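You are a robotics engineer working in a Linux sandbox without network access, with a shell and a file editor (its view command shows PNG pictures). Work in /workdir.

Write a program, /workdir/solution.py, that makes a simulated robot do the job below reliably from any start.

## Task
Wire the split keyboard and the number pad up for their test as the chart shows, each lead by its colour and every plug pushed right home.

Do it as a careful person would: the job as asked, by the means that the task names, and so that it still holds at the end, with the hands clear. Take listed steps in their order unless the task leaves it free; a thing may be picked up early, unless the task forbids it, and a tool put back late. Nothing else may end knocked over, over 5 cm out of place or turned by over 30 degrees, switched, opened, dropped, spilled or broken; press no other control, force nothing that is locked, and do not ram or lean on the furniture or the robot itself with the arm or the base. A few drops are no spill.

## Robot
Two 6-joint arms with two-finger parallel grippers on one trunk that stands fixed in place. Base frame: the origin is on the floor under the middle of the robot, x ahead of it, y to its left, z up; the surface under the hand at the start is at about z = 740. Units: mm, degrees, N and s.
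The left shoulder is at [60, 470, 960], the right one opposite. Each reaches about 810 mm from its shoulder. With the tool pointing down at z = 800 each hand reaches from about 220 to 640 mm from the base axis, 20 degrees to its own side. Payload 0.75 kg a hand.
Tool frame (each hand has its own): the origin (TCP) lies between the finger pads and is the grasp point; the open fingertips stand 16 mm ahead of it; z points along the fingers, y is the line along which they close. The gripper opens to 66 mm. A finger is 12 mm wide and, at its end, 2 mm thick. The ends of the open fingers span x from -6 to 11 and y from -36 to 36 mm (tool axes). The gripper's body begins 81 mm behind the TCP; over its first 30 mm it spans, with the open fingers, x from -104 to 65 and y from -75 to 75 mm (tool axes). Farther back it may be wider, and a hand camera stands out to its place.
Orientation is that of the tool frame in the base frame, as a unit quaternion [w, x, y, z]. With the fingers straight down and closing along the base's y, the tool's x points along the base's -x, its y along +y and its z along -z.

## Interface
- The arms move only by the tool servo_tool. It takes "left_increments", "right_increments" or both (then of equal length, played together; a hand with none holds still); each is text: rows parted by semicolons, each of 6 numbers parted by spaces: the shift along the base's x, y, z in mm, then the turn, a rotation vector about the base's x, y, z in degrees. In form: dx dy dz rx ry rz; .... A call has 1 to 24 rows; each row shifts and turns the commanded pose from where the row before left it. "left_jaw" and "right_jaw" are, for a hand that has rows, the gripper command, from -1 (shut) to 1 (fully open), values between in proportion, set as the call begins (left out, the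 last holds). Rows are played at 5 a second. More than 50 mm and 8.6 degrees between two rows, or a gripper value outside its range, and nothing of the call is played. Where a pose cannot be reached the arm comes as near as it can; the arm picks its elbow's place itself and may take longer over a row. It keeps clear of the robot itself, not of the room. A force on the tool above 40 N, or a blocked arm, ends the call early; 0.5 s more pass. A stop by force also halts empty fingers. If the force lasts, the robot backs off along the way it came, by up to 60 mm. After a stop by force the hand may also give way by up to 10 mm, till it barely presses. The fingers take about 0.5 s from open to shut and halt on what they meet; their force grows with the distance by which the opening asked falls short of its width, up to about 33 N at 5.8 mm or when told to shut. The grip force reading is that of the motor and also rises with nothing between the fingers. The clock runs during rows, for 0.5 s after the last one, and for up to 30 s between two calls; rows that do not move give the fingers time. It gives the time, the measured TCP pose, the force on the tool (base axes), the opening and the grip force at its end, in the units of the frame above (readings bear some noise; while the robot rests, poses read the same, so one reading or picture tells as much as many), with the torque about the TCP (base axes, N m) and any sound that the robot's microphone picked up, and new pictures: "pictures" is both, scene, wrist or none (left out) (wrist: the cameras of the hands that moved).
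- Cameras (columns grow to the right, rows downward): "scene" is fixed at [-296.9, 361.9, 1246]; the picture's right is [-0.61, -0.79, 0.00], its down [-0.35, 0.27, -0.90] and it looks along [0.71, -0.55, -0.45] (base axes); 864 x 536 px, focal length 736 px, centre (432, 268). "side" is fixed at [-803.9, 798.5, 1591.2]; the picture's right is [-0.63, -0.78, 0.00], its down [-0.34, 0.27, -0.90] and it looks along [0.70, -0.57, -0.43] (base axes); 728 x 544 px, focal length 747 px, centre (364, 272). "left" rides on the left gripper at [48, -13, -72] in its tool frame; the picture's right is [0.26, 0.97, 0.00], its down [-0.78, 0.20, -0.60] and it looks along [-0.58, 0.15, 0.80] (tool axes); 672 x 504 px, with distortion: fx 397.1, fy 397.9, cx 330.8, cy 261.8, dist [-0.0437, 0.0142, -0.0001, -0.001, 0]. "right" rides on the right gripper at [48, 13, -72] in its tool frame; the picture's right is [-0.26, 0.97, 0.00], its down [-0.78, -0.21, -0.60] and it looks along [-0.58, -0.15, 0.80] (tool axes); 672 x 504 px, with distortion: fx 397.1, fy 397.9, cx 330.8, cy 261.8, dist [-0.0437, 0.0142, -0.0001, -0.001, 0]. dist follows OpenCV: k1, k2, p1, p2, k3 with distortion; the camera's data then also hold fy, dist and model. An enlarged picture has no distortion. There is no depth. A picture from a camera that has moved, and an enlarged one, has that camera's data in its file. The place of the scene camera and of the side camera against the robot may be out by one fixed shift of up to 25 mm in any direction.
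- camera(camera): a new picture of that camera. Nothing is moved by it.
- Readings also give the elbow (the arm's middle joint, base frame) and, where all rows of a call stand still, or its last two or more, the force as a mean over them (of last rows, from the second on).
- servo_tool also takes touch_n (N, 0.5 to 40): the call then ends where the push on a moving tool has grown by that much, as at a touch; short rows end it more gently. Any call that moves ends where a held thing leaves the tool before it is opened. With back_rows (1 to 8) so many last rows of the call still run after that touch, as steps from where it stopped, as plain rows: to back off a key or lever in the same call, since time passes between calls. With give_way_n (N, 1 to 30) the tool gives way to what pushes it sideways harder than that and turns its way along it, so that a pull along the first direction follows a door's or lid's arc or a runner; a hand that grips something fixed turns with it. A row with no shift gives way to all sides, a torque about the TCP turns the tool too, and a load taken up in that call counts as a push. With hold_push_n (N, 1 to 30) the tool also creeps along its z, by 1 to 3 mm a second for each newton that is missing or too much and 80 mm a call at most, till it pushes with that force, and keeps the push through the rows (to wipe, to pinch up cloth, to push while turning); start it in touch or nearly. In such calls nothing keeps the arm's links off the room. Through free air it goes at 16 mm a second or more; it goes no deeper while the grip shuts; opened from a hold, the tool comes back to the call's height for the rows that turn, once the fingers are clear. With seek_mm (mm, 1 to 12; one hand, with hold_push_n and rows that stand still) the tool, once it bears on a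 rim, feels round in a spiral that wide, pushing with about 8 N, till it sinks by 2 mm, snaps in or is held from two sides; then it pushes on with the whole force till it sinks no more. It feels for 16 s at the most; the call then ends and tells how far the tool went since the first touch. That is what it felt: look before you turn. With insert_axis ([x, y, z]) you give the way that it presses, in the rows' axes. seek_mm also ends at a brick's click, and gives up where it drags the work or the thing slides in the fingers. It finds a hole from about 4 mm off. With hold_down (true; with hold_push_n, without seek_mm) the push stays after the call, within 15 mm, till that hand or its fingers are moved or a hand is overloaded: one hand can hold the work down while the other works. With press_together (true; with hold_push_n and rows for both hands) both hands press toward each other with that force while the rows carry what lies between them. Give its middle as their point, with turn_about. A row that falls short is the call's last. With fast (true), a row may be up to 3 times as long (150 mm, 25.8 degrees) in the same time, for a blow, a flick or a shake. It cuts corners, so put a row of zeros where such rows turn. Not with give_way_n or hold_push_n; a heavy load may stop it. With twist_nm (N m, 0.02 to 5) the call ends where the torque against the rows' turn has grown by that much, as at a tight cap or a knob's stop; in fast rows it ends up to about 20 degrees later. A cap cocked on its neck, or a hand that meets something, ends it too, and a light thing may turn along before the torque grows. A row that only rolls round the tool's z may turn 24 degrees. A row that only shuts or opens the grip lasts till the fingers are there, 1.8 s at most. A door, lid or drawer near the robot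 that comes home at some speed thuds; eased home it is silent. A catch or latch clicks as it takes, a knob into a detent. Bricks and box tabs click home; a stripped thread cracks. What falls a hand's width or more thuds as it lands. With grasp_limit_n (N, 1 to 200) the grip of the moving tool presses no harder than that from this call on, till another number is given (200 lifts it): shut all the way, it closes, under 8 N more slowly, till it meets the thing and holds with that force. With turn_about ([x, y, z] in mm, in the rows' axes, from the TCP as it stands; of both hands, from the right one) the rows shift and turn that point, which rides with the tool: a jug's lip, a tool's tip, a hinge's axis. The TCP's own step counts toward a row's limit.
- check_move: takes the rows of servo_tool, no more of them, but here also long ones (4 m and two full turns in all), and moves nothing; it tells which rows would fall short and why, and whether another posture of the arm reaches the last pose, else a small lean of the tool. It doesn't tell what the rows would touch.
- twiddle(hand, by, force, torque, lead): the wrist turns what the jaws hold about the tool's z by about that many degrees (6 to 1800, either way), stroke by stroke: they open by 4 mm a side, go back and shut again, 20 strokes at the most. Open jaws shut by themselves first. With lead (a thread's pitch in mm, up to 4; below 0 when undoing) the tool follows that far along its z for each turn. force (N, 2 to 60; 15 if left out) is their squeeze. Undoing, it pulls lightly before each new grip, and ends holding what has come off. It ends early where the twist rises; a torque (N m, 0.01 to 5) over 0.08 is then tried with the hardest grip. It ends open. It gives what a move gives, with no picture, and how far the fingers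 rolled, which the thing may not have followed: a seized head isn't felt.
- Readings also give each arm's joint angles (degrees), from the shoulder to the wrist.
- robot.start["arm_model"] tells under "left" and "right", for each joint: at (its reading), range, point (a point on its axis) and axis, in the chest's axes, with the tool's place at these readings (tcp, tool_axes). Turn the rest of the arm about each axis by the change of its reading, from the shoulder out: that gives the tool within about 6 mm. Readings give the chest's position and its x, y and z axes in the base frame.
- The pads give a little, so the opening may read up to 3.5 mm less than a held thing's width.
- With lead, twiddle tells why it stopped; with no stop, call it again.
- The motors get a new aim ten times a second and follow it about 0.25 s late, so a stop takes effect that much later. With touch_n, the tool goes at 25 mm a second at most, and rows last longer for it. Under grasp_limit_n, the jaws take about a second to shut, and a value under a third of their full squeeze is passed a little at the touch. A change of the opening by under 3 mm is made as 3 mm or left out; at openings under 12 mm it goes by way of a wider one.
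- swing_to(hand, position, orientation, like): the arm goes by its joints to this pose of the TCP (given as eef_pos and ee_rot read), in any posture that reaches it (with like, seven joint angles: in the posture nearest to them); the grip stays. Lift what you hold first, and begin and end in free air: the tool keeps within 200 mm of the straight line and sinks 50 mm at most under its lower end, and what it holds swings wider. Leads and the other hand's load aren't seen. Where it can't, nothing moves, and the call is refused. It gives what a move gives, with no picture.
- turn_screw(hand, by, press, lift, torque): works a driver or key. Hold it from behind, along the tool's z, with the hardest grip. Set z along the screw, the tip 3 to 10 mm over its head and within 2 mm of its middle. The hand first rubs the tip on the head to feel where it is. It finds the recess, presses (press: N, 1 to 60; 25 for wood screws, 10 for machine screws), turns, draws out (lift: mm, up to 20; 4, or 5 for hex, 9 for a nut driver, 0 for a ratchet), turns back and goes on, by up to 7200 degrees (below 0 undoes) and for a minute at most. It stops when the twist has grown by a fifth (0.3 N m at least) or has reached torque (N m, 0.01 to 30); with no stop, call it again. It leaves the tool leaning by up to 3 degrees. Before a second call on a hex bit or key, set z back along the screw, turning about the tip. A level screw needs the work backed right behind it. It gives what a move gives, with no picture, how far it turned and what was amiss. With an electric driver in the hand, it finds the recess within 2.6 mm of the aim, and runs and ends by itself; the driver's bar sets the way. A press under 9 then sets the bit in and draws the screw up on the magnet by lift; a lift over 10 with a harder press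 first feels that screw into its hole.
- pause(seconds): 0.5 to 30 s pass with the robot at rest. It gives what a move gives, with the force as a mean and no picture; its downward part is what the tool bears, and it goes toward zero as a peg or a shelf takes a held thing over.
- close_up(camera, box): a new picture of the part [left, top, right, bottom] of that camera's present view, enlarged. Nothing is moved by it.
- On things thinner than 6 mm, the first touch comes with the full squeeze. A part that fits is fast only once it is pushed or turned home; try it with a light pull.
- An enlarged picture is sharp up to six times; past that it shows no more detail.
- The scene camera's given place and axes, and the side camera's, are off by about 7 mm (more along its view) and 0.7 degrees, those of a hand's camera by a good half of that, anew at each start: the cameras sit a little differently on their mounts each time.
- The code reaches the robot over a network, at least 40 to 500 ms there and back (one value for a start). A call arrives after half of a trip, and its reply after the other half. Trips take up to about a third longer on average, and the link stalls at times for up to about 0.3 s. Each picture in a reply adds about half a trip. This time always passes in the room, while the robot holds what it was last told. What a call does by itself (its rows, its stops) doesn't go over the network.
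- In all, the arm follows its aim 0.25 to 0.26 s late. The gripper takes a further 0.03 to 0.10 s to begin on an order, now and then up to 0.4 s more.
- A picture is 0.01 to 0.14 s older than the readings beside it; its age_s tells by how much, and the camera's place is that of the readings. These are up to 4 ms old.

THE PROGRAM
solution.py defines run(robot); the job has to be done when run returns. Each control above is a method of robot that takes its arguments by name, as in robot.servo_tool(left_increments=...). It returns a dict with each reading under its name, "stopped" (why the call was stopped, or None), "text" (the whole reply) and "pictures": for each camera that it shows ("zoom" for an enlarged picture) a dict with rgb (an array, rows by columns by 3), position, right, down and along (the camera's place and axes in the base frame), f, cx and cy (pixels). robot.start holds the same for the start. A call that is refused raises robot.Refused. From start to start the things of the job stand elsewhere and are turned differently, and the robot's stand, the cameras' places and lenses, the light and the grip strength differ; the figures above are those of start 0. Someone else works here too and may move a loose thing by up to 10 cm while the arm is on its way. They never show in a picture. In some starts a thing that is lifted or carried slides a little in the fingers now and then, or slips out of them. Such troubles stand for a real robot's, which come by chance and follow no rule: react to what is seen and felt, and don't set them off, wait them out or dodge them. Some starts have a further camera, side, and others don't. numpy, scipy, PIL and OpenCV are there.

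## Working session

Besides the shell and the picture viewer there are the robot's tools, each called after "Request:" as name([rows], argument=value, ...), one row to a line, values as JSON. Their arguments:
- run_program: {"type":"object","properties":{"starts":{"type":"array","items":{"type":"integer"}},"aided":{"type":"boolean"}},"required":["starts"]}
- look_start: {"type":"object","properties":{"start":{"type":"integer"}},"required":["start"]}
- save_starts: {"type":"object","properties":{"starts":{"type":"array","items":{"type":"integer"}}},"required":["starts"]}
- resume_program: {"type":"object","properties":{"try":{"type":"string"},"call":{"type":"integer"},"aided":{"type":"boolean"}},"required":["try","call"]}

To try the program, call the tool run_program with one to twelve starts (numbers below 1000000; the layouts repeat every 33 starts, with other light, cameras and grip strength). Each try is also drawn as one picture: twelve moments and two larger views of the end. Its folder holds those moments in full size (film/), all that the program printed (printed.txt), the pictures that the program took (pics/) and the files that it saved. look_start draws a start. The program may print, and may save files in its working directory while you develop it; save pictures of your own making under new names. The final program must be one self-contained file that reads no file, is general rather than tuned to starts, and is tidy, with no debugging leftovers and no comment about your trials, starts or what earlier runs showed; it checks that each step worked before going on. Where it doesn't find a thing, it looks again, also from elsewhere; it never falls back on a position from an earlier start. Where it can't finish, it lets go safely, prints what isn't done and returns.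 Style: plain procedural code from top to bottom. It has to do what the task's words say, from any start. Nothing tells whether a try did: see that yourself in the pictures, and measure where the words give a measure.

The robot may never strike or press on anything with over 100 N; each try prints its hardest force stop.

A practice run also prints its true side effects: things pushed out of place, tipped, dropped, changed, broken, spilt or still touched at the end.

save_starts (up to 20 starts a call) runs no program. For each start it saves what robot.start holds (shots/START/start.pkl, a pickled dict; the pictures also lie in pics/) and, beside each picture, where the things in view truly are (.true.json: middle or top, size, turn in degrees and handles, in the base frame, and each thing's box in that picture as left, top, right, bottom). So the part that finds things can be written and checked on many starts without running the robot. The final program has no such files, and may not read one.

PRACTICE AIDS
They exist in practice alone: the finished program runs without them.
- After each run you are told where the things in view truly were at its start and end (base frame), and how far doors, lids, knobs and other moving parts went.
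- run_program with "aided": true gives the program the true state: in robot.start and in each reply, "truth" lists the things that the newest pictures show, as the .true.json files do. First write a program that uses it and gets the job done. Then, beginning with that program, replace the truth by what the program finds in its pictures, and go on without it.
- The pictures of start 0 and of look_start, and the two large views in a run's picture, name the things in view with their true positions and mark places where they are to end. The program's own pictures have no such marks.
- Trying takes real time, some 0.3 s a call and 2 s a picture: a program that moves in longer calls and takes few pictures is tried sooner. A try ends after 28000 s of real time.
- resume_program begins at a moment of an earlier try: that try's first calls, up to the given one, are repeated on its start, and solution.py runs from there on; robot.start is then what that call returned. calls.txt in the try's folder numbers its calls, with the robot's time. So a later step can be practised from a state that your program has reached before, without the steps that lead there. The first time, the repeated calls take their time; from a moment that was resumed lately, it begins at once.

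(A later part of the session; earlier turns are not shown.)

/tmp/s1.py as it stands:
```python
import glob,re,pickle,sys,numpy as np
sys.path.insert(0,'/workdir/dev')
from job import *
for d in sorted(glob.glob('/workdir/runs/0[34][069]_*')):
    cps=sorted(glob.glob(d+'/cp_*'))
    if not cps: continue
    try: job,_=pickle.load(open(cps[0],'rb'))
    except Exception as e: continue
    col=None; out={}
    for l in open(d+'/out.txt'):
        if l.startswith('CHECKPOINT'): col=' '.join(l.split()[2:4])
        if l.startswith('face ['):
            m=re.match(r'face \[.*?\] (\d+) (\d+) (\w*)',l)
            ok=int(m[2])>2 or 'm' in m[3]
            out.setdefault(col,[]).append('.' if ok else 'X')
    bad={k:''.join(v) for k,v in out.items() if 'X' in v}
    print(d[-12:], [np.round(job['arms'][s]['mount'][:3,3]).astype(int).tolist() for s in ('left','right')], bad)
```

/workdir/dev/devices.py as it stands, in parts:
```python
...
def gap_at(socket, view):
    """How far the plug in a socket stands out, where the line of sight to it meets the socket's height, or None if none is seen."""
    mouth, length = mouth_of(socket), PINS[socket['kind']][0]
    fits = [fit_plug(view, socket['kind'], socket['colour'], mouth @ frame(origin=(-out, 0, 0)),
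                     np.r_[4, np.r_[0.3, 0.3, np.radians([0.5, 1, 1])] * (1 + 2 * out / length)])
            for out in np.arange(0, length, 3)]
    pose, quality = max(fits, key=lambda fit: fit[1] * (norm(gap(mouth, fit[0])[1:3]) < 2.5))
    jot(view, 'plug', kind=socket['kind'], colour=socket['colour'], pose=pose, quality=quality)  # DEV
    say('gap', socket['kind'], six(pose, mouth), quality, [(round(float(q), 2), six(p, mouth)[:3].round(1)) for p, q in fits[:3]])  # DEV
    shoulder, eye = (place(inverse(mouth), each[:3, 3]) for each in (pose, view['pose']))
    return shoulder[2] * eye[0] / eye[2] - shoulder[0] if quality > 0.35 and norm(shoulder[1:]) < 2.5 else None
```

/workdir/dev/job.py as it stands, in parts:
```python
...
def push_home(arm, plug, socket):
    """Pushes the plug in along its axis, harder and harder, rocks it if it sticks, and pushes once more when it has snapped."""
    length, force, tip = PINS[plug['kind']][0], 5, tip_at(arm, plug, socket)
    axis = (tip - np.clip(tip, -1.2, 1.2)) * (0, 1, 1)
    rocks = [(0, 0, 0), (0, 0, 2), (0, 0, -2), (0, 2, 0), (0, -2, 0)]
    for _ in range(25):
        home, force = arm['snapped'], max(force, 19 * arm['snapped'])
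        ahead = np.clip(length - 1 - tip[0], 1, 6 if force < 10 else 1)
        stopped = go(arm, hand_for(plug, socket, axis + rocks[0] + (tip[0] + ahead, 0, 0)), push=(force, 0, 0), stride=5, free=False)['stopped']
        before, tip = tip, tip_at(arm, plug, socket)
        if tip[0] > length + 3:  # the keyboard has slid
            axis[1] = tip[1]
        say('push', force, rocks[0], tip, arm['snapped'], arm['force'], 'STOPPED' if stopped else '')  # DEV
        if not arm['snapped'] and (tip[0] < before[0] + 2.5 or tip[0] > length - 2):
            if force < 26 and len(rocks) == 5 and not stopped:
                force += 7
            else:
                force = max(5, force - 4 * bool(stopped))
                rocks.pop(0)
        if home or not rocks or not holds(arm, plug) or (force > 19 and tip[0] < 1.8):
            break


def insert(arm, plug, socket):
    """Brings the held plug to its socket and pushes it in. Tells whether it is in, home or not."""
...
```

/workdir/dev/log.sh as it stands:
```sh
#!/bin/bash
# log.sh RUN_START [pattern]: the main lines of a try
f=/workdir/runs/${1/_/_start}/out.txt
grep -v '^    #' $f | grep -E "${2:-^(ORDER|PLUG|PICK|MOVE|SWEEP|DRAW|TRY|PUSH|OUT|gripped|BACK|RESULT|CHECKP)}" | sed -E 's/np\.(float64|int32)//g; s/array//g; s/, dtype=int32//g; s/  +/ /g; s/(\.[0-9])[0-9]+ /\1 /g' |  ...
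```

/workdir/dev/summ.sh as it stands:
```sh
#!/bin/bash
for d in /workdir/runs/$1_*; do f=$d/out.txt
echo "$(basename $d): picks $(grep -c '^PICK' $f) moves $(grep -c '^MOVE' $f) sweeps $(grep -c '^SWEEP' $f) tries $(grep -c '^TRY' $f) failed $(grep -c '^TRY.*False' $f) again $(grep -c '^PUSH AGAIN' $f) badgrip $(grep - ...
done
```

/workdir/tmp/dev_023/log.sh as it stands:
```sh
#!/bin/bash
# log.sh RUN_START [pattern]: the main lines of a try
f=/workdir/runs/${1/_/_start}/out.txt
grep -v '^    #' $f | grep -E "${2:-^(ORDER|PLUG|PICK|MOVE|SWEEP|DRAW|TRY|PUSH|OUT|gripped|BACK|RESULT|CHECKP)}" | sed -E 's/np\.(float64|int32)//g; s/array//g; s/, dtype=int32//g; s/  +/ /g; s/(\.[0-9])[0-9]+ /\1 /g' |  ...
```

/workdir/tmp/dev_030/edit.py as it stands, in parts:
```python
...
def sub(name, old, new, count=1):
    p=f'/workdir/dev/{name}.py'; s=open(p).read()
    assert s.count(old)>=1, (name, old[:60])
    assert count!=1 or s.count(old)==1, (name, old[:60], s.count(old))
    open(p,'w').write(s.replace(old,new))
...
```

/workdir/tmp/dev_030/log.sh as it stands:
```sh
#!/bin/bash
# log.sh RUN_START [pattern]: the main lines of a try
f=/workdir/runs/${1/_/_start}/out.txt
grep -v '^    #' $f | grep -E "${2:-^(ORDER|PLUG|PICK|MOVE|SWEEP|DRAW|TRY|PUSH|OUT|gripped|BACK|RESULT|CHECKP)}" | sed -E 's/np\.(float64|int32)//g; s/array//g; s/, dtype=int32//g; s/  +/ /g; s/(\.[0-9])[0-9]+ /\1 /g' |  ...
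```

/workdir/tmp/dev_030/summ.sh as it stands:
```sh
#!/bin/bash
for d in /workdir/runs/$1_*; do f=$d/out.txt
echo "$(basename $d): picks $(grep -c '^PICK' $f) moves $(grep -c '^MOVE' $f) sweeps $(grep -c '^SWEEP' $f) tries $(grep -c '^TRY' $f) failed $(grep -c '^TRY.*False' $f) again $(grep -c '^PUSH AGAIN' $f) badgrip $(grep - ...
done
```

```bash
cd /workdir/dev; cat > /tmp/e93.py <<'EOF'
from edit import *
sub('job', "rocks = [(0, 0, 0), (0, 0, 2), (0, 0, -2), (0, 2, 0), (0, -2, 0)]\n",
    "rocks = [(0, 0, 0)] + [(0, 0, 2), (0, 0, -2), (0, 2, 0), (0, -2, 0)] * int(not socket['filled'] or socket['out'] > 1)\n")
sub('job', "if force < 26 and len(rocks) == 5 and not stopped:", "if force < 26 and not any(rocks[0]) and not stopped:")
sub('devices', """    return shoulder[2] * eye[0] / eye[2] - shoulder[0] if quality""", """    shine = 0.8 * (socket['colour'] == 'black')  # its shining rim makes a black plug seem deeper in
    return shoulder[2] * eye[0] / eye[2] - shoulder[0] + shine if quality""")
EOF
PYTHONPATH=. python /tmp/e93.py; grep -n "^def push_home" -A22 job.py; grep -n "^def gap_at" -A14 devices.py; cd ..;  python -c "import sys; sys.path.insert(0,'dev'); import job"; rm -rf runs/040*/pics
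```

```text
94:def push_home(arm, plug, socket):
95-    """Pushes the plug in along its axis, harder and harder, rocks it if it sticks, and pushes once more when it has snapped."""
96-    length, force, tip = PINS[plug['kind']][0], 5, tip_at(arm, plug, socket)
97-    axis = (tip - np.clip(tip, -1.2, 1.2)) * (0, 1, 1)
98-    rocks = [(0, 0, 0)] + [(0, 0, 2), (0, 0, -2), (0, 2, 0), (0, -2, 0)] * int(not socket['filled'] or socket['out'] > 1)
99-    for _ in range(25):
100-        home, force = arm['snapped'], max(force, 19 * arm['snapped'])
101-        ahead = np.clip(length - 1 - tip[0], 1, 6 if force < 10 else 1)
102-        stopped = go(arm, hand_for(plug, socket, axis + rocks[0] + (tip[0] + ahead, 0, 0)), push=(force, 0, 0), stride=5, free=False)['stopped']
103-        before, tip = tip, tip_at(arm, plug, socket)
104-        if tip[0] > length + 3:  # the keyboard has slid
105-            axis[1] = tip[1]
106-        say('push', force, rocks[0], tip, arm['snapped'], arm['force'], 'STOPPED' if stopped else '')  # DEV
107-        if not arm['snapped'] and (tip[0] < before[0] + 2.5 or tip[0] > length - 2):
108-            if force < 26 and not any(rocks[0]) and not stopped:
109-                force += 7
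110-            else:
111-                force = max(5, force - 4 * bool(stopped))
112-                rocks.pop(0)
113-        if home or not rocks or not holds(arm, plug) or (force > 19 and tip[0] < 1.8):
114-            break
115-
116-
172:def gap_at(socket, view):
173-    """How far the plug in a socket stands out, where the line of sight to it meets the socket's height, or None if none is seen."""
174-    mouth, length = mouth_of(socket), PINS[socket['kind']][0]
175-    fits = [fit_plug(view, socket['kind'], socket['colour'], mouth @ frame(origin=(-out, 0, 0)),
176-                     np.r_[4, np.r_[0.3, 0.3, np.radians([0.5, 1, 1])] * (1 + 2 * out / length)])
177-            for out in np.arange(0, length, 3)]
178-    pose, quality = max(fits, key=lambda fit: fit[1] * (norm(gap(mouth, fit[0])[1:3]) < 2.5))
179-    jot(view, 'plug', kind=socket['kind'], colour=socket['colour'], pose=pose, quality=quality)  # DEV
180-    say('gap', socket['kind'], six(pose, mouth), quality, [(round(float(q), 2), six(p, mouth)[:3].round(1)) for p, q in fits[:3]])  # DEV
181-    shoulder, eye = (place(inverse(mouth), each[:3, 3]) for each in (pose, view['pose']))
182-    shine = 0.8 * (socket['colour'] == 'black')  # its shining rim makes a black plug seem deeper in
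183-    return shoulder[2] * eye[0] / eye[2] - shoulder[0] + shine if quality > 0.35 and norm(shoulder[1:]) < 2.5 else None
```

Request:
run_program(starts=[207,212,218,219,220,221,222,223,224,225,226,227], aided=true)

```text
start 207: the program ran to its end; ended at 911 s after 729 calls; force stops 1, the hardest at 40 N; side effects: none; picture: runs/041_start207/film.png
truly, at the start (base frame, mm): red test lead middle [466.0, 127.0, 743.0]; red small jack plug middle [460.0, 281.0, 745.0], turned 2.0 degrees; red small jack plug middle [474.0, -27.0, 745.0], turned -177.0 degrees; blue test lead middle [356.0, -58.0, 742.0]; blue narrow usb plug middle [352.0, 183.0, 744.0], turned 1.0 degrees; blue wide usb plug middle [359.0, -299.0, 745.0], turned -179.0 degrees; yellow test lead middle [389.0, 107.0, 743.0]; yellow narrow usb plug middle [370.0, 271.0, 744.0], turned 6.0 degrees; yellow wide usb plug middle [408.0, -58.0, 745.0], turned -174.0 degrees; white test lead middle [421.0, -272.0, 743.0]; white large jack plug middle [475.0, -114.0, 747.0], turned -19.0 degrees; white large jack plug middle [368.0, -430.0, 747.0], turned 161.0 degrees; black test lead middle [466.0, -418.0, 743.0]; black power plug middle [457.0, -241.0, 746.0], turned 3.0 degrees; black power plug middle [477.0, -594.0, 746.0], turned -177.0 degrees; left keyboard half middle [611.0, 75.0, 786.0], turned 90.0 degrees
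truly, at the end (base frame, mm): red test lead middle [497.0, 165.0, 761.0]; red small jack plug middle [541.0, 189.0, 778.0], turned -90.0 degrees; red small jack plug middle [559.0, 110.0, 780.0], turned 90.0 degrees; blue test lead middle [443.0, -85.0, 758.0]; blue narrow usb plug middle [555.0, 40.0, 780.0], turned -90.0 degrees; blue wide usb plug middle [555.0, -206.0, 780.0], turned -90.0 degrees; yellow test lead middle [468.0, -116.0, 764.0]; yellow narrow usb plug middle [555.0, -66.0, 780.0], turned -90.0 degrees; yellow wide usb plug middle [555.0, -158.0, 780.0], turned -90.0 degrees; white test lead middle [477.0, -330.0, 768.0]; white large jack plug middle [566.0, -254.0, 780.0], turned -90.0 degrees; white large jack plug middle [566.0, -397.0, 780.0], turned -90.0 degrees; black test lead middle [474.0, -403.0, 765.0]; black power plug middle [555.0, -302.0, 780.0], turned -90.0 degrees; black power plug middle [556.0, -497.0, 780.0], turned -90.0 degrees; right keyboard half middle [605.0, 224.0, 785.0], turned 90.0 degrees

start 212: the program ran to its end; ended at 968 s after 772 calls; force stops 0; side effects: none; picture: runs/041_start212/film.png
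truly, at the start (base frame, mm): red test lead middle [413.0, 147.0, 743.0]; red small jack plug middle [428.0, 300.0, 745.0], turned -5.0 degrees; red small jack plug middle [400.0, -7.0, 745.0], turned 175.0 degrees; blue test lead middle [246.0, -19.0, 742.0]; blue narrow usb plug middle [250.0, 222.0, 744.0], turned -1.0 degrees; blue wide usb plug middle [242.0, -260.0, 745.0], turned 179.0 degrees; yellow test lead middle [356.0, -3.0, 743.0]; yellow narrow usb plug middle [363.0, 163.0, 744.0], turned -2.0 degrees; yellow wide usb plug middle [349.0, -169.0, 745.0], turned 178.0 degrees; white test lead middle [416.0, -262.0, 743.0]; white large jack plug middle [416.0, -95.0, 747.0], turned 1.0 degrees; white large jack plug middle [422.0, -428.0, 747.0], turned -178.0 degrees; black test lead middle [411.0, -406.0, 748.0]; black power plug middle [462.0, -241.0, 746.0], turned -7.0 degrees; black power plug middle [365.0, -574.0, 746.0], turned 177.0 degrees; left keyboard half middle [511.0, 73.0, 786.0], turned 94.0 degrees
truly, at the end (base frame, mm): red test lead middle [377.0, 153.0, 765.0]; red small jack plug middle [459.0, 185.0, 780.0], turned -90.0 degrees; red small jack plug middle [459.0, 109.0, 780.0], turned 92.0 degrees; blue test lead middle [342.0, -84.0, 758.0]; blue narrow usb plug middle [455.0, 39.0, 780.0], turned -90.0 degrees; blue wide usb plug middle [455.0, -206.0, 780.0], turned -90.0 degrees; yellow test lead middle [368.0, -114.0, 761.0]; yellow narrow usb plug middle [455.0, -65.0, 779.0], turned -90.0 degrees; yellow wide usb plug middle [455.0, -158.0, 780.0], turned -90.0 degrees; white test lead middle [378.0, -322.0, 765.0]; white large jack plug middle [466.0, -254.0, 780.0], turned -89.0 degrees; white large jack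 plug middle [466.0, -397.0, 780.0], turned -90.0 degrees; black test lead middle [374.0, -397.0, 765.0]; black power plug middle [456.0, -302.0, 780.0], turned -90.0 degrees; black power plug middle [456.0, -497.0, 780.0], turned -92.0 degrees; right keyboard half middle [523.0, 220.0, 786.0], turned 90.0 degrees

start 218: the program ran to its end; ended at 906 s after 639 calls; force stops 0; side effects: none; picture: runs/041_start218/film.png
truly, at the start (base frame, mm): red test lead middle [370.0, 129.0, 743.0]; red small jack plug middle [368.0, 283.0, 745.0], turned 1.0 degrees; red small jack plug middle [373.0, -25.0, 745.0], turned -179.0 degrees; blue test lead middle [271.0, 14.0, 742.0]; blue narrow usb plug middle [273.0, 255.0, 744.0], turned 0.0 degrees; blue wide usb plug middle [269.0, -227.0, 745.0], turned 180.0 degrees; yellow test lead middle [333.0, 31.0, 743.0]; yellow narrow usb plug middle [356.0, 195.0, 744.0], turned -8.0 degrees; yellow wide usb plug middle [311.0, -134.0, 745.0], turned 172.0 degrees; white test lead middle [393.0, -279.0, 743.0]; white large jack plug middle [421.0, -114.0, 747.0], turned -10.0 degrees; white large jack plug middle [367.0, -444.0, 747.0], turned 171.0 degrees; black test lead middle [329.0, -393.0, 743.0]; black power plug middle [362.0, -219.0, 746.0], turned -11.0 degrees; black power plug middle [298.0, -567.0, 746.0], turned 170.0 degrees; number pad middle [512.0, -64.0, 786.0], turned 98.0 degrees
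truly, at the end (base frame, mm): red test lead middle [400.0, 168.0, 761.0]; red small jack plug middle [459.0, 190.0, 780.0], turned -90.0 degrees; red small jack plug middle [459.0, 110.0, 780.0], turned 88.0 degrees; blue test lead middle [343.0, -82.0, 758.0]; blue narrow usb plug middle [455.0, 40.0, 780.0], turned -90.0 degrees; blue wide usb plug middle [455.0, -206.0, 780.0], turned -90.0 degrees; yellow test lead middle [368.0, -118.0, 763.0]; yellow narrow usb plug middle [455.0, -72.0, 780.0], turned -90.0 degrees; yellow wide usb plug middle [455.0, -158.0, 780.0], turned -90.0 degrees; white test lead middle [397.0, -327.0, 770.0]; white large jack plug middle [466.0, -254.0, 780.0], turned -90.0 degrees; white large jack plug middle [466.0, -397.0, 780.0], turned -90.0 degrees; black test lead middle [374.0, -403.0, 765.0]; black power plug middle [456.0, -302.0, 780.0], turned -89.0 degrees; black power plug middle [456.0, -497.0, 780.0], turned -90.0 degrees; right keyboard half middle [523.0, 225.0, 786.0], turned 90.0 degrees

start 219: the program ran to its end; ended at 1110 s after 732 calls; force stops 0; side effects: none; picture: runs/041_start219/film.png
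truly, at the start (base frame, mm): red test lead middle [426.0, 59.0, 743.0]; red small jack plug middle [401.0, 211.0, 745.0], turned 10.0 degrees; red small jack plug middle [453.0, -93.0, 745.0], turned -170.0 degrees; blue test lead middle [293.0, -134.0, 742.0]; blue narrow usb plug middle [304.0, 105.0, 744.0], turned -2.0 degrees; blue wide usb plug middle [284.0, -375.0, 745.0], turned 178.0 degrees; yellow test lead middle [324.0, 54.0, 743.0]; yellow narrow usb plug middle [324.0, 220.0, 744.0], turned -4.0 degrees; yellow wide usb plug middle [306.0, -111.0, 745.0], turned 164.0 degrees; white test lead middle [422.0, -342.0, 743.0]; white large jack plug middle [407.0, -175.0, 747.0], turned 5.0 degrees; white large jack plug middle [439.0, -508.0, 747.0], turned -175.0 degrees; black test lead middle [332.0, -267.0, 743.0]; black power plug middle [372.0, -95.0, 746.0], turned -13.0 degrees; black power plug middle [294.0, -440.0, 746.0], turned 167.0 degrees; left keyboard half middle [514.0, 74.0, 786.0], turned 85.0 degrees
truly, at the end (base frame, mm): red test lead middle [382.0, 157.0, 762.0]; red small jack plug middle [458.0, 189.0, 780.0], turned -89.0 degrees; red small jack plug middle [459.0, 108.0, 780.0], turned 89.0 degrees; blue test lead middle [342.0, -84.0, 758.0]; blue narrow usb plug middle [455.0, 39.0, 780.0], turned -90.0 degrees; blue wide usb plug middle [456.0, -206.0, 780.0], turned -90.0 degrees; yellow test lead middle [368.0, -117.0, 762.0]; yellow narrow usb plug middle [455.0, -73.0, 780.0], turned -90.0 degrees; yellow wide usb plug middle [456.0, -158.0, 780.0], turned -90.0 degrees; white test lead middle [377.0, -320.0, 769.0]; white large jack plug middle [466.0, -254.0, 780.0], turned -90.0 degrees; white large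 jack plug middle [466.0, -397.0, 780.0], turned 92.0 degrees; black test lead middle [373.0, -402.0, 766.0]; black power plug middle [456.0, -302.0, 780.0], turned -89.0 degrees; black power plug middle [456.0, -497.0, 780.0], turned -90.0 degrees; right keyboard half middle [522.0, 225.0, 786.0], turned 91.0 degrees

start 220: the program ran to its end; ended at 930 s after 610 calls; force stops 0; side effects: none; picture: runs/041_start220/film.png
truly, at the start (base frame, mm): red test lead middle [396.0, 134.0, 743.0]; red small jack plug middle [395.0, 288.0, 745.0], turned 0.0 degrees; red small jack plug middle [399.0, -20.0, 745.0], turned -179.0 degrees; blue test lead middle [298.0, 42.0, 742.0]; blue narrow usb plug middle [297.0, 281.0, 744.0], turned 0.0 degrees; blue wide usb plug middle [298.0, -199.0, 745.0], turned -180.0 degrees; yellow test lead middle [287.0, 56.0, 744.0]; yellow narrow usb plug middle [262.0, 219.0, 744.0], turned 0.0 degrees; yellow wide usb plug middle [328.0, -104.0, 745.0], turned -172.0 degrees; white test lead middle [373.0, -279.0, 743.0]; white large jack plug middle [396.0, -113.0, 747.0], turned -8.0 degrees; white large jack plug middle [353.0, -444.0, 747.0], turned 173.0 degrees; black test lead middle [322.0, -397.0, 743.0]; black power plug middle [339.0, -221.0, 746.0], turned -5.0 degrees; black power plug middle [306.0, -573.0, 746.0], turned 175.0 degrees; left keyboard half middle [519.0, 82.0, 786.0], turned 87.0 degrees
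truly, at the end (base frame, mm): red test lead middle [382.0, 164.0, 764.0]; red small jack plug middle [459.0, 185.0, 780.0], turned -90.0 degrees; red small jack plug middle [459.0, 117.0, 780.0], turned 88.0 degrees; blue test lead middle [344.0, -79.0, 758.0]; blue narrow usb plug middle [455.0, 46.0, 780.0], turned -90.0 degrees; blue wide usb plug middle [455.0, -206.0, 780.0], turned -90.0 degrees; yellow test lead middle [368.0, -120.0, 764.0]; yellow narrow usb plug middle [455.0, -73.0, 780.0], turned -90.0 degrees; yellow wide usb plug middle [455.0, -158.0, 780.0], turned -90.0 degrees; white test lead middle [386.0, -313.0, 759.0]; white large jack plug middle [466.0, -254.0, 780.0], turned -90.0 degrees; white large jack plug middle [466.0, -397.0, 780.0], turned -91.0 degrees; black test lead middle [374.0, -401.0, 765.0]; black power plug middle [456.0, -302.0, 780.0], turned -89.0 degrees; black power plug middle [456.0, -497.0, 780.0], turned -90.0 degrees; right keyboard half middle [523.0, 220.0, 786.0], turned 90.0 degrees

start 221: the program ran to its end; ended at 1013 s after 711 calls; force stops 0; side effects: none; picture: runs/041_start221/film.png
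truly, at the start (base frame, mm): red test lead middle [393.0, 101.0, 744.0]; red small jack plug middle [417.0, 253.0, 745.0], turned -11.0 degrees; red small jack plug middle [370.0, -52.0, 749.0], turned 170.0 degrees; blue test lead middle [351.0, 62.0, 742.0]; blue narrow usb plug middle [292.0, 295.0, 744.0], turned 14.0 degrees; blue wide usb plug middle [410.0, -172.0, 745.0], turned -165.0 degrees; yellow test lead middle [332.0, 29.0, 743.0]; yellow narrow usb plug middle [348.0, 193.0, 745.0], turned -10.0 degrees; yellow wide usb plug middle [322.0, -138.0, 745.0], turned 176.0 degrees; white test lead middle [429.0, -223.0, 743.0]; white large jack plug middle [428.0, -56.0, 747.0], turned 0.0 degrees; white large jack plug middle [431.0, -390.0, 747.0], turned -179.0 degrees; black test lead middle [307.0, -383.0, 743.0]; black power plug middle [319.0, -207.0, 746.0], turned -4.0 degrees; black power plug middle [297.0, -559.0, 746.0], turned 176.0 degrees; left keyboard half middle [515.0, 73.0, 786.0], turned 87.0 degrees
truly, at the end (base frame, mm): red test lead middle [375.0, 145.0, 772.0]; red small jack plug middle [459.0, 185.0, 780.0], turned 90.0 degrees; red small jack plug middle [459.0, 108.0, 780.0], turned -90.0 degrees; blue test lead middle [368.0, -47.0, 758.0]; blue narrow usb plug middle [455.0, 38.0, 780.0], turned -91.0 degrees; blue wide usb plug middle [455.0, -206.0, 780.0], turned -90.0 degrees; yellow test lead middle [368.0, -116.0, 761.0]; yellow narrow usb plug middle [455.0, -67.0, 780.0], turned -90.0 degrees; yellow wide usb plug middle [455.0, -158.0, 780.0], turned -90.0 degrees; white test lead middle [393.0, -309.0, 762.0]; white large jack plug middle [466.0, -254.0, 780.0], turned -90.0 degrees; white large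 jack plug middle [466.0, -397.0, 780.0], turned -90.0 degrees; black test lead middle [375.0, -401.0, 765.0]; black power plug middle [456.0, -302.0, 780.0], turned -92.0 degrees; black power plug middle [456.0, -497.0, 780.0], turned -90.0 degrees; right keyboard half middle [523.0, 220.0, 786.0], turned 90.0 degrees

start 222: the program ran to its end; ended at 1224 s after 775 calls; force stops 0; side effects: none; picture: runs/041_start222/film.png
truly, at the start (base frame, mm): red test lead middle [396.0, 92.0, 743.0]; red small jack plug middle [432.0, 242.0, 745.0], turned -13.0 degrees; red small jack plug middle [361.0, -58.0, 745.0], turned 167.0 degrees; blue test lead middle [288.0, -47.0, 745.0]; blue narrow usb plug middle [269.0, 191.0, 744.0], turned 2.0 degrees; blue wide usb plug middle [360.0, -268.0, 747.0], turned -144.0 degrees; yellow test lead middle [331.0, 76.0, 743.0]; yellow narrow usb plug middle [357.0, 239.0, 744.0], turned -9.0 degrees; yellow wide usb plug middle [305.0, -89.0, 745.0], turned 171.0 degrees; white test lead middle [288.0, -340.0, 743.0]; white large jack plug middle [332.0, -179.0, 747.0], turned -16.0 degrees; white large jack plug middle [269.0, -503.0, 747.0], turned 178.0 degrees; black test lead middle [380.0, -448.0, 743.0]; black power plug middle [425.0, -277.0, 746.0], turned -14.0 degrees; black power plug middle [336.0, -619.0, 746.0], turned 166.0 degrees; left keyboard half middle [522.0, 25.0, 786.0], turned 90.0 degrees
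truly, at the end (base frame, mm): red test lead middle [403.0, 100.0, 764.0]; red small jack plug middle [459.0, 134.0, 780.0], turned -90.0 degrees; red small jack plug middle [459.0, 60.0, 780.0], turned 90.0 degrees; blue test lead middle [343.0, -133.0, 758.0]; blue narrow usb plug middle [455.0, -10.0, 780.0], turned -90.0 degrees; blue wide usb plug middle [455.0, -256.0, 780.0], turned -90.0 degrees; yellow test lead middle [368.0, -164.0, 764.0]; yellow narrow usb plug middle [455.0, -115.0, 780.0], turned -91.0 degrees; yellow wide usb plug middle [455.0, -208.0, 780.0], turned -90.0 degrees; white test lead middle [382.0, -367.0, 761.0]; white large jack plug middle [466.0, -304.0, 780.0], turned -90.0 degrees; white large jack plug middle [466.0, -447.0, 780.0], turned -90.0 degrees; black test lead middle [376.0, -456.0, 762.0]; black power plug middle [456.0, -352.0, 780.0], turned -90.0 degrees; black power plug middle [456.0, -547.0, 781.0], turned -91.0 degrees; right keyboard half middle [523.0, 169.0, 786.0], turned 90.0 degrees

start 223: the program ran to its end; ended at 847 s after 666 calls; force stops 0; side effects: none; picture: runs/041_start223/film.png
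truly, at the start (base frame, mm): red test lead middle [334.0, 128.0, 746.0]; red small jack plug middle [385.0, 266.0, 745.0], turned -10.0 degrees; red small jack plug middle [332.0, -5.0, 746.0], turned -149.0 degrees; blue test lead middle [359.0, -44.0, 742.0]; blue narrow usb plug middle [361.0, 195.0, 744.0], turned -3.0 degrees; blue wide usb plug middle [351.0, -285.0, 745.0], turned 179.0 degrees; yellow test lead middle [313.0, 122.0, 743.0]; yellow narrow usb plug middle [331.0, 286.0, 744.0], turned -6.0 degrees; yellow wide usb plug middle [296.0, -44.0, 745.0], turned 174.0 degrees; white test lead middle [389.0, -291.0, 743.0]; white large jack plug middle [397.0, -124.0, 747.0], turned -3.0 degrees; white large jack plug middle [382.0, -458.0, 747.0], turned 177.0 degrees; black test lead middle [260.0, -242.0, 743.0]; black power plug middle [247.0, -66.0, 746.0], turned 4.0 degrees; black power plug middle [275.0, -419.0, 746.0], turned -176.0 degrees; left keyboard half middle [522.0, 74.0, 786.0], turned 90.0 degrees
truly, at the end (base frame, mm): red test lead middle [376.0, 153.0, 768.0]; red small jack plug middle [459.0, 191.0, 780.0], turned -90.0 degrees; red small jack plug middle [459.0, 109.0, 780.0], turned 90.0 degrees; blue test lead middle [371.0, -44.0, 758.0]; blue narrow usb plug middle [455.0, 39.0, 780.0], turned -91.0 degrees; blue wide usb plug middle [455.0, -206.0, 780.0], turned -90.0 degrees; yellow test lead middle [359.0, -121.0, 763.0]; yellow narrow usb plug middle [437.0, -69.0, 778.0], turned -91.0 degrees; yellow wide usb plug middle [455.0, -158.0, 780.0], turned -90.0 degrees; white test lead middle [407.0, -331.0, 768.0]; white large jack plug middle [466.0, -254.0, 780.0], turned -90.0 degrees; white large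 jack plug middle [466.0, -397.0, 780.0], turned -89.0 degrees; black test lead middle [373.0, -404.0, 766.0]; black power plug middle [456.0, -302.0, 780.0], turned -89.0 degrees; black power plug middle [455.0, -497.0, 780.0], turned -90.0 degrees; right keyboard half middle [523.0, 226.0, 786.0], turned 90.0 degrees

start 224: the program ran to its end; ended at 884 s after 679 calls; force stops 0; side effects: none; picture: runs/041_start224/film.png
truly, at the start (base frame, mm): red test lead middle [383.0, 111.0, 743.0]; red small jack plug middle [422.0, 260.0, 745.0], turned -15.0 degrees; red small jack plug middle [345.0, -38.0, 745.0], turned 166.0 degrees; blue test lead middle [324.0, -86.0, 742.0]; blue narrow usb plug middle [381.0, 147.0, 744.0], turned -22.0 degrees; blue wide usb plug middle [288.0, -325.0, 745.0], turned 172.0 degrees; yellow test lead middle [330.0, 64.0, 743.0]; yellow narrow usb plug middle [355.0, 227.0, 744.0], turned -12.0 degrees; yellow wide usb plug middle [304.0, -100.0, 745.0], turned 171.0 degrees; white test lead middle [393.0, -307.0, 743.0]; white large jack plug middle [376.0, -141.0, 747.0], turned 6.0 degrees; white large jack plug middle [413.0, -472.0, 747.0], turned -174.0 degrees; black test lead middle [387.0, -415.0, 744.0]; black power plug middle [426.0, -243.0, 746.0], turned -13.0 degrees; black power plug middle [347.0, -587.0, 746.0], turned 167.0 degrees; left keyboard half middle [522.0, 75.0, 786.0], turned 90.0 degrees
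truly, at the end (base frame, mm): red test lead middle [376.0, 152.0, 766.0]; red small jack plug middle [459.0, 187.0, 780.0], turned -90.0 degrees; red small jack plug middle [459.0, 110.0, 780.0], turned 90.0 degrees; blue test lead middle [343.0, -82.0, 758.0]; blue narrow usb plug middle [455.0, 40.0, 780.0], turned -90.0 degrees; blue wide usb plug middle [455.0, -206.0, 780.0], turned -90.0 degrees; yellow test lead middle [369.0, -115.0, 762.0]; yellow narrow usb plug middle [455.0, -66.0, 780.0], turned -90.0 degrees; yellow wide usb plug middle [455.0, -158.0, 780.0], turned -90.0 degrees; white test lead middle [400.0, -318.0, 768.0]; white large jack plug middle [466.0, -254.0, 780.0], turned -90.0 degrees; white large jack plug middle [466.0, -397.0, 780.0], turned 91.0 degrees; black test lead middle [375.0, -399.0, 763.0]; black power plug middle [456.0, -302.0, 780.0], turned -90.0 degrees; black power plug middle [456.0, -497.0, 780.0], turned -90.0 degrees; right keyboard half middle [523.0, 222.0, 786.0], turned 90.0 degrees

start 225: the program ran to its end; ended at 1180 s after 754 calls; force stops 2, the hardest at 43 N; side effects: none; picture: runs/041_start225/film.png
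truly, at the start (base frame, mm): red test lead middle [389.0, 99.0, 743.0]; red small jack plug middle [371.0, 252.0, 745.0], turned 6.0 degrees; red small jack plug middle [407.0, -54.0, 745.0], turned -174.0 degrees; blue test lead middle [392.0, -52.0, 742.0]; blue narrow usb plug middle [362.0, 187.0, 744.0], turned 7.0 degrees; blue wide usb plug middle [424.0, -291.0, 745.0], turned -173.0 degrees; yellow test lead middle [344.0, 109.0, 743.0]; yellow narrow usb plug middle [329.0, 273.0, 744.0], turned 5.0 degrees; yellow wide usb plug middle [359.0, -57.0, 745.0], turned -175.0 degrees; white test lead middle [401.0, -323.0, 743.0]; white large jack plug middle [368.0, -159.0, 747.0], turned 12.0 degrees; white large jack plug middle [436.0, -486.0, 747.0], turned -168.0 degrees; black test lead middle [291.0, -357.0, 743.0]; black power plug middle [303.0, -181.0, 746.0], turned -4.0 degrees; black power plug middle [280.0, -534.0, 746.0], turned 176.0 degrees; left keyboard half middle [522.0, 75.0, 786.0], turned 90.0 degrees
truly, at the end (base frame, mm): red test lead middle [371.0, 157.0, 764.0]; red small jack plug middle [441.0, 188.0, 778.0], turned -90.0 degrees; red small jack plug middle [459.0, 110.0, 780.0], turned 89.0 degrees; blue test lead middle [343.0, -82.0, 758.0]; blue narrow usb plug middle [455.0, 40.0, 780.0], turned -90.0 degrees; blue wide usb plug middle [456.0, -206.0, 780.0], turned -90.0 degrees; yellow test lead middle [367.0, -115.0, 766.0]; yellow narrow usb plug middle [455.0, -65.0, 780.0], turned -90.0 degrees; yellow wide usb plug middle [456.0, -158.0, 780.0], turned -90.0 degrees; white test lead middle [394.0, -307.0, 761.0]; white large jack plug middle [466.0, -254.0, 780.0], turned -90.0 degrees; white large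 jack plug middle [466.0, -397.0, 780.0], turned 90.0 degrees; black test lead middle [374.0, -403.0, 766.0]; black power plug middle [455.0, -302.0, 780.0], turned -89.0 degrees; black power plug middle [456.0, -497.0, 780.0], turned -90.0 degrees; right keyboard half middle [505.0, 223.0, 785.0], turned 90.0 degrees

start 226: the program ran to its end; ended at 1017 s after 713 calls; force stops 0; side effects: none; picture: runs/041_start226/film.png
truly, at the start (base frame, mm): red test lead middle [409.0, 113.0, 743.0]; red small jack plug middle [385.0, 265.0, 745.0], turned 9.0 degrees; red small jack plug middle [436.0, -39.0, 745.0], turned -170.0 degrees; blue test lead middle [262.0, -107.0, 742.0]; blue narrow usb plug middle [265.0, 131.0, 744.0], turned 7.0 degrees; blue wide usb plug middle [243.0, -348.0, 745.0], turned 175.0 degrees; yellow test lead middle [294.0, 108.0, 743.0]; yellow narrow usb plug middle [252.0, 267.0, 744.0], turned 15.0 degrees; yellow wide usb plug middle [336.0, -54.0, 745.0], turned -165.0 degrees; white test lead middle [367.0, -361.0, 743.0]; white large jack plug middle [369.0, -194.0, 747.0], turned -1.0 degrees; white large jack plug middle [367.0, -528.0, 747.0], turned 180.0 degrees; black test lead middle [410.0, -385.0, 743.0]; black power plug middle [417.0, -208.0, 746.0], turned -2.0 degrees; black power plug middle [405.0, -561.0, 746.0], turned 178.0 degrees; left keyboard half middle [495.0, 74.0, 785.0], turned 90.0 degrees
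truly, at the end (base frame, mm): red test lead middle [373.0, 156.0, 764.0]; red small jack plug middle [459.0, 185.0, 780.0], turned -90.0 degrees; red small jack plug middle [441.0, 109.0, 778.0], turned 91.0 degrees; blue test lead middle [334.0, -85.0, 757.0]; blue narrow usb plug middle [437.0, 39.0, 778.0], turned -90.0 degrees; blue wide usb plug middle [456.0, -206.0, 780.0], turned -90.0 degrees; yellow test lead middle [368.0, -118.0, 764.0]; yellow narrow usb plug middle [455.0, -73.0, 780.0], turned -90.0 degrees; yellow wide usb plug middle [456.0, -158.0, 780.0], turned -90.0 degrees; white test lead middle [377.0, -322.0, 769.0]; white large jack plug middle [466.0, -254.0, 780.0], turned -90.0 degrees; white large jack plug middle [466.0, -397.0, 780.0], turned -90.0 degrees; black test lead middle [375.0, -403.0, 763.0]; black power plug middle [456.0, -302.0, 780.0], turned -89.0 degrees; black power plug middle [456.0, -497.0, 780.0], turned -90.0 degrees; right keyboard half middle [523.0, 220.0, 786.0], turned 90.0 degrees

start 227: the program ran to its end; ended at 1038 s after 681 calls; force stops 0; side effects: none; picture: runs/041_start227/film.png
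truly, at the start (base frame, mm): red test lead middle [398.0, 144.0, 745.0]; red small jack plug middle [382.0, 297.0, 745.0], turned 1.0 degrees; red small jack plug middle [438.0, -4.0, 745.0], turned -161.0 degrees; blue test lead middle [255.0, -105.0, 742.0]; blue narrow usb plug middle [261.0, 135.0, 744.0], turned -2.0 degrees; blue wide usb plug middle [248.0, -346.0, 745.0], turned 178.0 degrees; yellow test lead middle [380.0, 8.0, 743.0]; yellow narrow usb plug middle [431.0, 165.0, 744.0], turned -17.0 degrees; yellow wide usb plug middle [333.0, -152.0, 745.0], turned 163.0 degrees; white test lead middle [409.0, -275.0, 743.0]; white large jack plug middle [398.0, -108.0, 747.0], turned 4.0 degrees; white large jack plug middle [422.0, -441.0, 747.0], turned -176.0 degrees; black test lead middle [375.0, -418.0, 743.0]; black power plug middle [349.0, -244.0, 746.0], turned 9.0 degrees; black power plug middle [403.0, -593.0, 746.0], turned -171.0 degrees; left keyboard half middle [522.0, 75.0, 786.0], turned 90.0 degrees
truly, at the end (base frame, mm): red test lead middle [373.0, 134.0, 773.0]; red small jack plug middle [457.0, 177.0, 780.0], turned -83.0 degrees; red small jack plug middle [459.0, 110.0, 780.0], turned -90.0 degrees; blue test lead middle [343.0, -81.0, 758.0]; blue narrow usb plug middle [455.0, 40.0, 780.0], turned -90.0 degrees; blue wide usb plug middle [455.0, -206.0, 780.0], turned -90.0 degrees; yellow test lead middle [371.0, -102.0, 761.0]; yellow narrow usb plug middle [455.0, -71.0, 780.0], turned -90.0 degrees; yellow wide usb plug middle [455.0, -158.0, 780.0], turned -90.0 degrees; white test lead middle [382.0, -317.0, 761.0]; white large jack plug middle [466.0, -254.0, 780.0], turned -90.0 degrees; white large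 jack plug middle [466.0, -397.0, 780.0], turned 89.0 degrees; black test lead middle [374.0, -402.0, 765.0]; black power plug middle [456.0, -302.0, 780.0], turned -90.0 degrees; black power plug middle [456.0, -497.0, 780.0], turned -90.0 degrees; right keyboard half middle [516.0, 219.0, 786.0], turned 97.0 degrees
```

```bash
cd /workdir; dev/summ.sh 041; cat runs/041_*/printed.txt | head; sed -i "s#0\[34\]\[069\]_\*#041_*#" /tmp/s1.py; python /tmp/s1.py; for s in 207 225; do grep "passed its" -B3 runs/041_start$s/out.txt | sed -E 's/np\.(float64|int32)//g; s/array//g; s/  +/ /g' | cut -c1-150; done; dev/log.sh 041_227 '^(push|pushed|TRY|OUT|CHECKP|again)' 140 | awk '/CHECKPOINT.*red right/{p=1} p' | head -40
```

```text
041_start207: picks 14 moves 4 sweeps 0 tries 11 failed 1 again 0 badgrip 0 putback 0 stops 1 downs 27 overviews 10 maxOUT -0.21 minheld 0.34 0
041_start212: picks 16 moves 6 sweeps 1 tries 10 failed 0 again 0 badgrip 0 putback 0 stops 0 downs 34 overviews 17 maxOUT -0.12 minheld 0.31 0
041_start218: picks 13 moves 3 sweeps 0 tries 10 failed 0 again 0 badgrip 0 putback 0 stops 0 downs 28 overviews 9 maxOUT -0.23 minheld 0.58 0
041_start219: picks 15 moves 4 sweeps 0 tries 10 failed 0 again 0 badgrip 1 putback 0 stops 0 downs 36 overviews 18 maxOUT -0.34 minheld 0.39 0
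041_start220: picks 11 moves 1 sweeps 0 tries 10 failed 0 again 0 badgrip 0 putback 0 stops 0 downs 24 overviews 8 maxOUT -0.32 minheld 0.43 0
041_start221: picks 18 moves 8 sweeps 0 tries 10 failed 0 again 0 badgrip 0 putback 0 stops 0 downs 32 overviews 6 maxOUT -0.31 minheld 0.63 0
041_start222: picks 13 moves 3 sweeps 0 tries 10 failed 0 again 4 badgrip 0 putback 0 stops 0 downs 24 overviews 7 maxOUT 0.41 minheld 0.56 0
041_start223: picks 14 moves 4 sweeps 0 tries 10 failed 0 again 0 badgrip 0 putback 0 stops 0 downs 28 overviews 7 maxOUT -0.37 minheld 0.53 0
041_start224: picks 15 moves 5 sweeps 0 tries 10 failed 0 again 0 badgrip 0 putback 0 stops 0 downs 30 overviews 9 maxOUT -0.29 minheld 0.35 0
041_start225: picks 14 moves 4 sweeps 0 tries 10 failed 0 again 1 badgrip 0 putback 0 stops 2 downs 26 overviews 8 maxOUT 1.63 minheld 0.42 0
041_start226: picks 16 moves 6 sweeps 0 tries 10 failed 0 again 0 badgrip 0 putback 0 stops 0 downs 28 overviews 6 maxOUT -0.17 minheld 0.61 0
041_start227: picks 15 moves 5 sweeps 0 tries 10 failed 0 again 0 badgrip 0 putback 0 stops 0 downs 28 overviews 6 maxOUT -0.07 minheld 0.48 0
041_start207 [[45, -18, -73], [49, 16, -80]] {}
041_start212 [[53, -19, -79], [45, 11, -73]] {}
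041_start218 [[51, -13, -75], [47, 13, -77]] {}
041_start219 [[42, -17, -72], [56, 17, -78]] {}
041_start220 [[45, -12, -70], [45, 15, -69]] {}
041_start221 [[45, -10, -69], [52, 17, -79]] {}
041_start222 [[44, -11, -75], [51, 10, -74]] {}
041_start223 [[51, -16, -74], [50, 12, -70]] {}
041_start224 [[46, -13, -72], [48, 12, -75]] {}
041_start225 [[49, -13, -75], [45, 10, -66]] {}
041_start226 [[48, -15, -67], [49, 14, -71]] {}
041_start227 [[51, -9, -76], [51, 14, -76]] {}
push 26 (0, 0, -2) [25.25 -0.34 1.08] False [-24.6 -0.1 -1.2] 
 #281 r 4 at [ 553.52 -399.69 792.56] aim [32.69 -2.72 26.76] F [-31. -1. -2.] w 13.60 heard: snap t356/560
push 26 (0, 0, -2) [30.86 -0.36 1.5 ] True [-31.4 -1.1 -2.4] 
 #282 r 3 at [ 553.91 -399.63 792.06] aim [0.49 1.73 0.04] F [2. 1. 1.] w 13.60 stopped in row 3 (right hand): the force on the tool passed its limit 
 fit black power [ 276.47 -541.64 745.43] -92.62 roll 3.69 0.74 [0.74, 0.65, 0.65, 0.08]
 #126 r 2 at [ 275.54 -537.43 775.75] aim [ -5.63 3.03 -11.14] F [1. 1. 3.] w 25.10 t203/323
 #127 r 2 at [ 275.66 -537.15 773.71] aim [ 0.07 3.03 -9.21] F [-3. 0. 4.] w 25.10 t204/324
 #128 r 7 at [ 275.27 -537.88 758.74] aim [-3.27 4.98 -2.04] F [-0. 2. 7.] w 25.70 stopped in row 7 (right hand): the force on the tool passed its lim
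--
push 26 (0, 0, 0) [24.3 -0.64 2.55] False [-25.2 -2.7 -3.2] 
 #234 r 3 at [ 454.38 -264.52 793.03] aim [31.93 -7.99 17.24] F [-28. -5. -2.] w 13.50 heard: snap t369/551
push 26 (0, 0, 0) [30.34 -0.7 2.34] True [-28.1 -4.8 -1.6] 
 #235 r 3 at [ 454.6 -263.92 792.89] aim [-3.1 4.52 -1.59] F [-1. -0. 1.] w 13.50 stopped in row 3 (right hand): the force on the tool passed its limi
CHECKPOINT 562 red right half
again right half LINK [-6.5 -0. -2.8 0.1 -0.3 3.32] 5 5 T[516.0, 219.0, 786.0]/97.0/0
OUT None 0
push 5 (0, 0, 0) [ 7.7 -0.3 1.12] False [-11.7 7.1 2.8] 
push 5 (0, 0, 0) [ 8.9 -0.3 0.87] False [-16.5 9.3 4.9] 
push 12 (0, 0, 0) [13.6 -0.1 1.25] True [-3.5 -5.2 -4.4] 
push 19 (0, 0, 0) [14.2 0.3 0.81] True [-27.5 7.6 5.5] 
TRY small jack right half left 20 home True [14.2 0.3 0.81]
again right half LINK [ 0.4 0.2 -0.1 0.2 -0.0 0.24] 4 5 T[516.0, 219.0, 786.0]/97.0/0
OUT -0.6 0.15
CHECKPOINT 606 red left half
again left half LINK [ 0.1 0.3 0.2 0.6 -0.1 0.54] 7 8 T[523.0, 75.0, 786.0]/90.0/0
OUT None 0
push 5 (0, 0, 0) [ 7.0 -0.3 1.01] False [-12.3 8. 2.7] 
push 5 (0, 0, 0) [ 8.5 -0.5 0.34] False [-16.3 8.9 6.1] 
push 12 (0, 0, 0) [ 9.9 -0.2 0.87] False [-5.8 -8.9 -3.8] 
push 19 (0, 0, 0) [13.8 -0.0 0.72] True [-18.6 1.8 -1.8] 
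push 19 (0, 0, 0) [14.1 0.3 0.53] True [-27.7 8.7 2.1] 
TRY small jack left half left 20 home True [14.1 0.3 0.53]
again left half LINK [-2.1 0.0 1.0 0.2 0.2 0.25] 6 8 T[523.0, 75.0, 786.0]/90.0/0
OUT -0.5 0.15
CHECKPOINT 647 black tester
again tester POWER [-0.0 0.0 0.0 -0.0 -0.1 -0.03] 25 35 
OUT -0.4 -0.24
CHECKPOINT 651 black supply
again supply OUT [ 0.1 -0.2 0.0 0.0 0.0 -0.01] 11 15 
OUT -0.3 -0.30
CHECKPOINT 654 white tester
again tester MIC [-0.0 -0.2 -0.1 -0.0 -0.0 -0.03] 29 41 
OUT -0.4 -0.20
CHECKPOINT 657 white microphone
again microphone OUT [-0.2 0.0 0.0 0.0 0. -0.02] 13 17 
OUT -0.0 0.15
CHECKPOINT 660 yellow tester
again tester PAD [ 0.1 -0.1 0. 0.0 0.0 0.05] 29 42 
OUT -0.5 -0.10
CHECKPOINT 663 yellow number pad
again number pad USB [-0.0 0.0 0.1 0.0 0.0 0. ] 4 5 T[523.0, -61.0, 786.0]/90.0/0
OUT -0.4 -0.13
CHECKPOINT 666 blue tester
```

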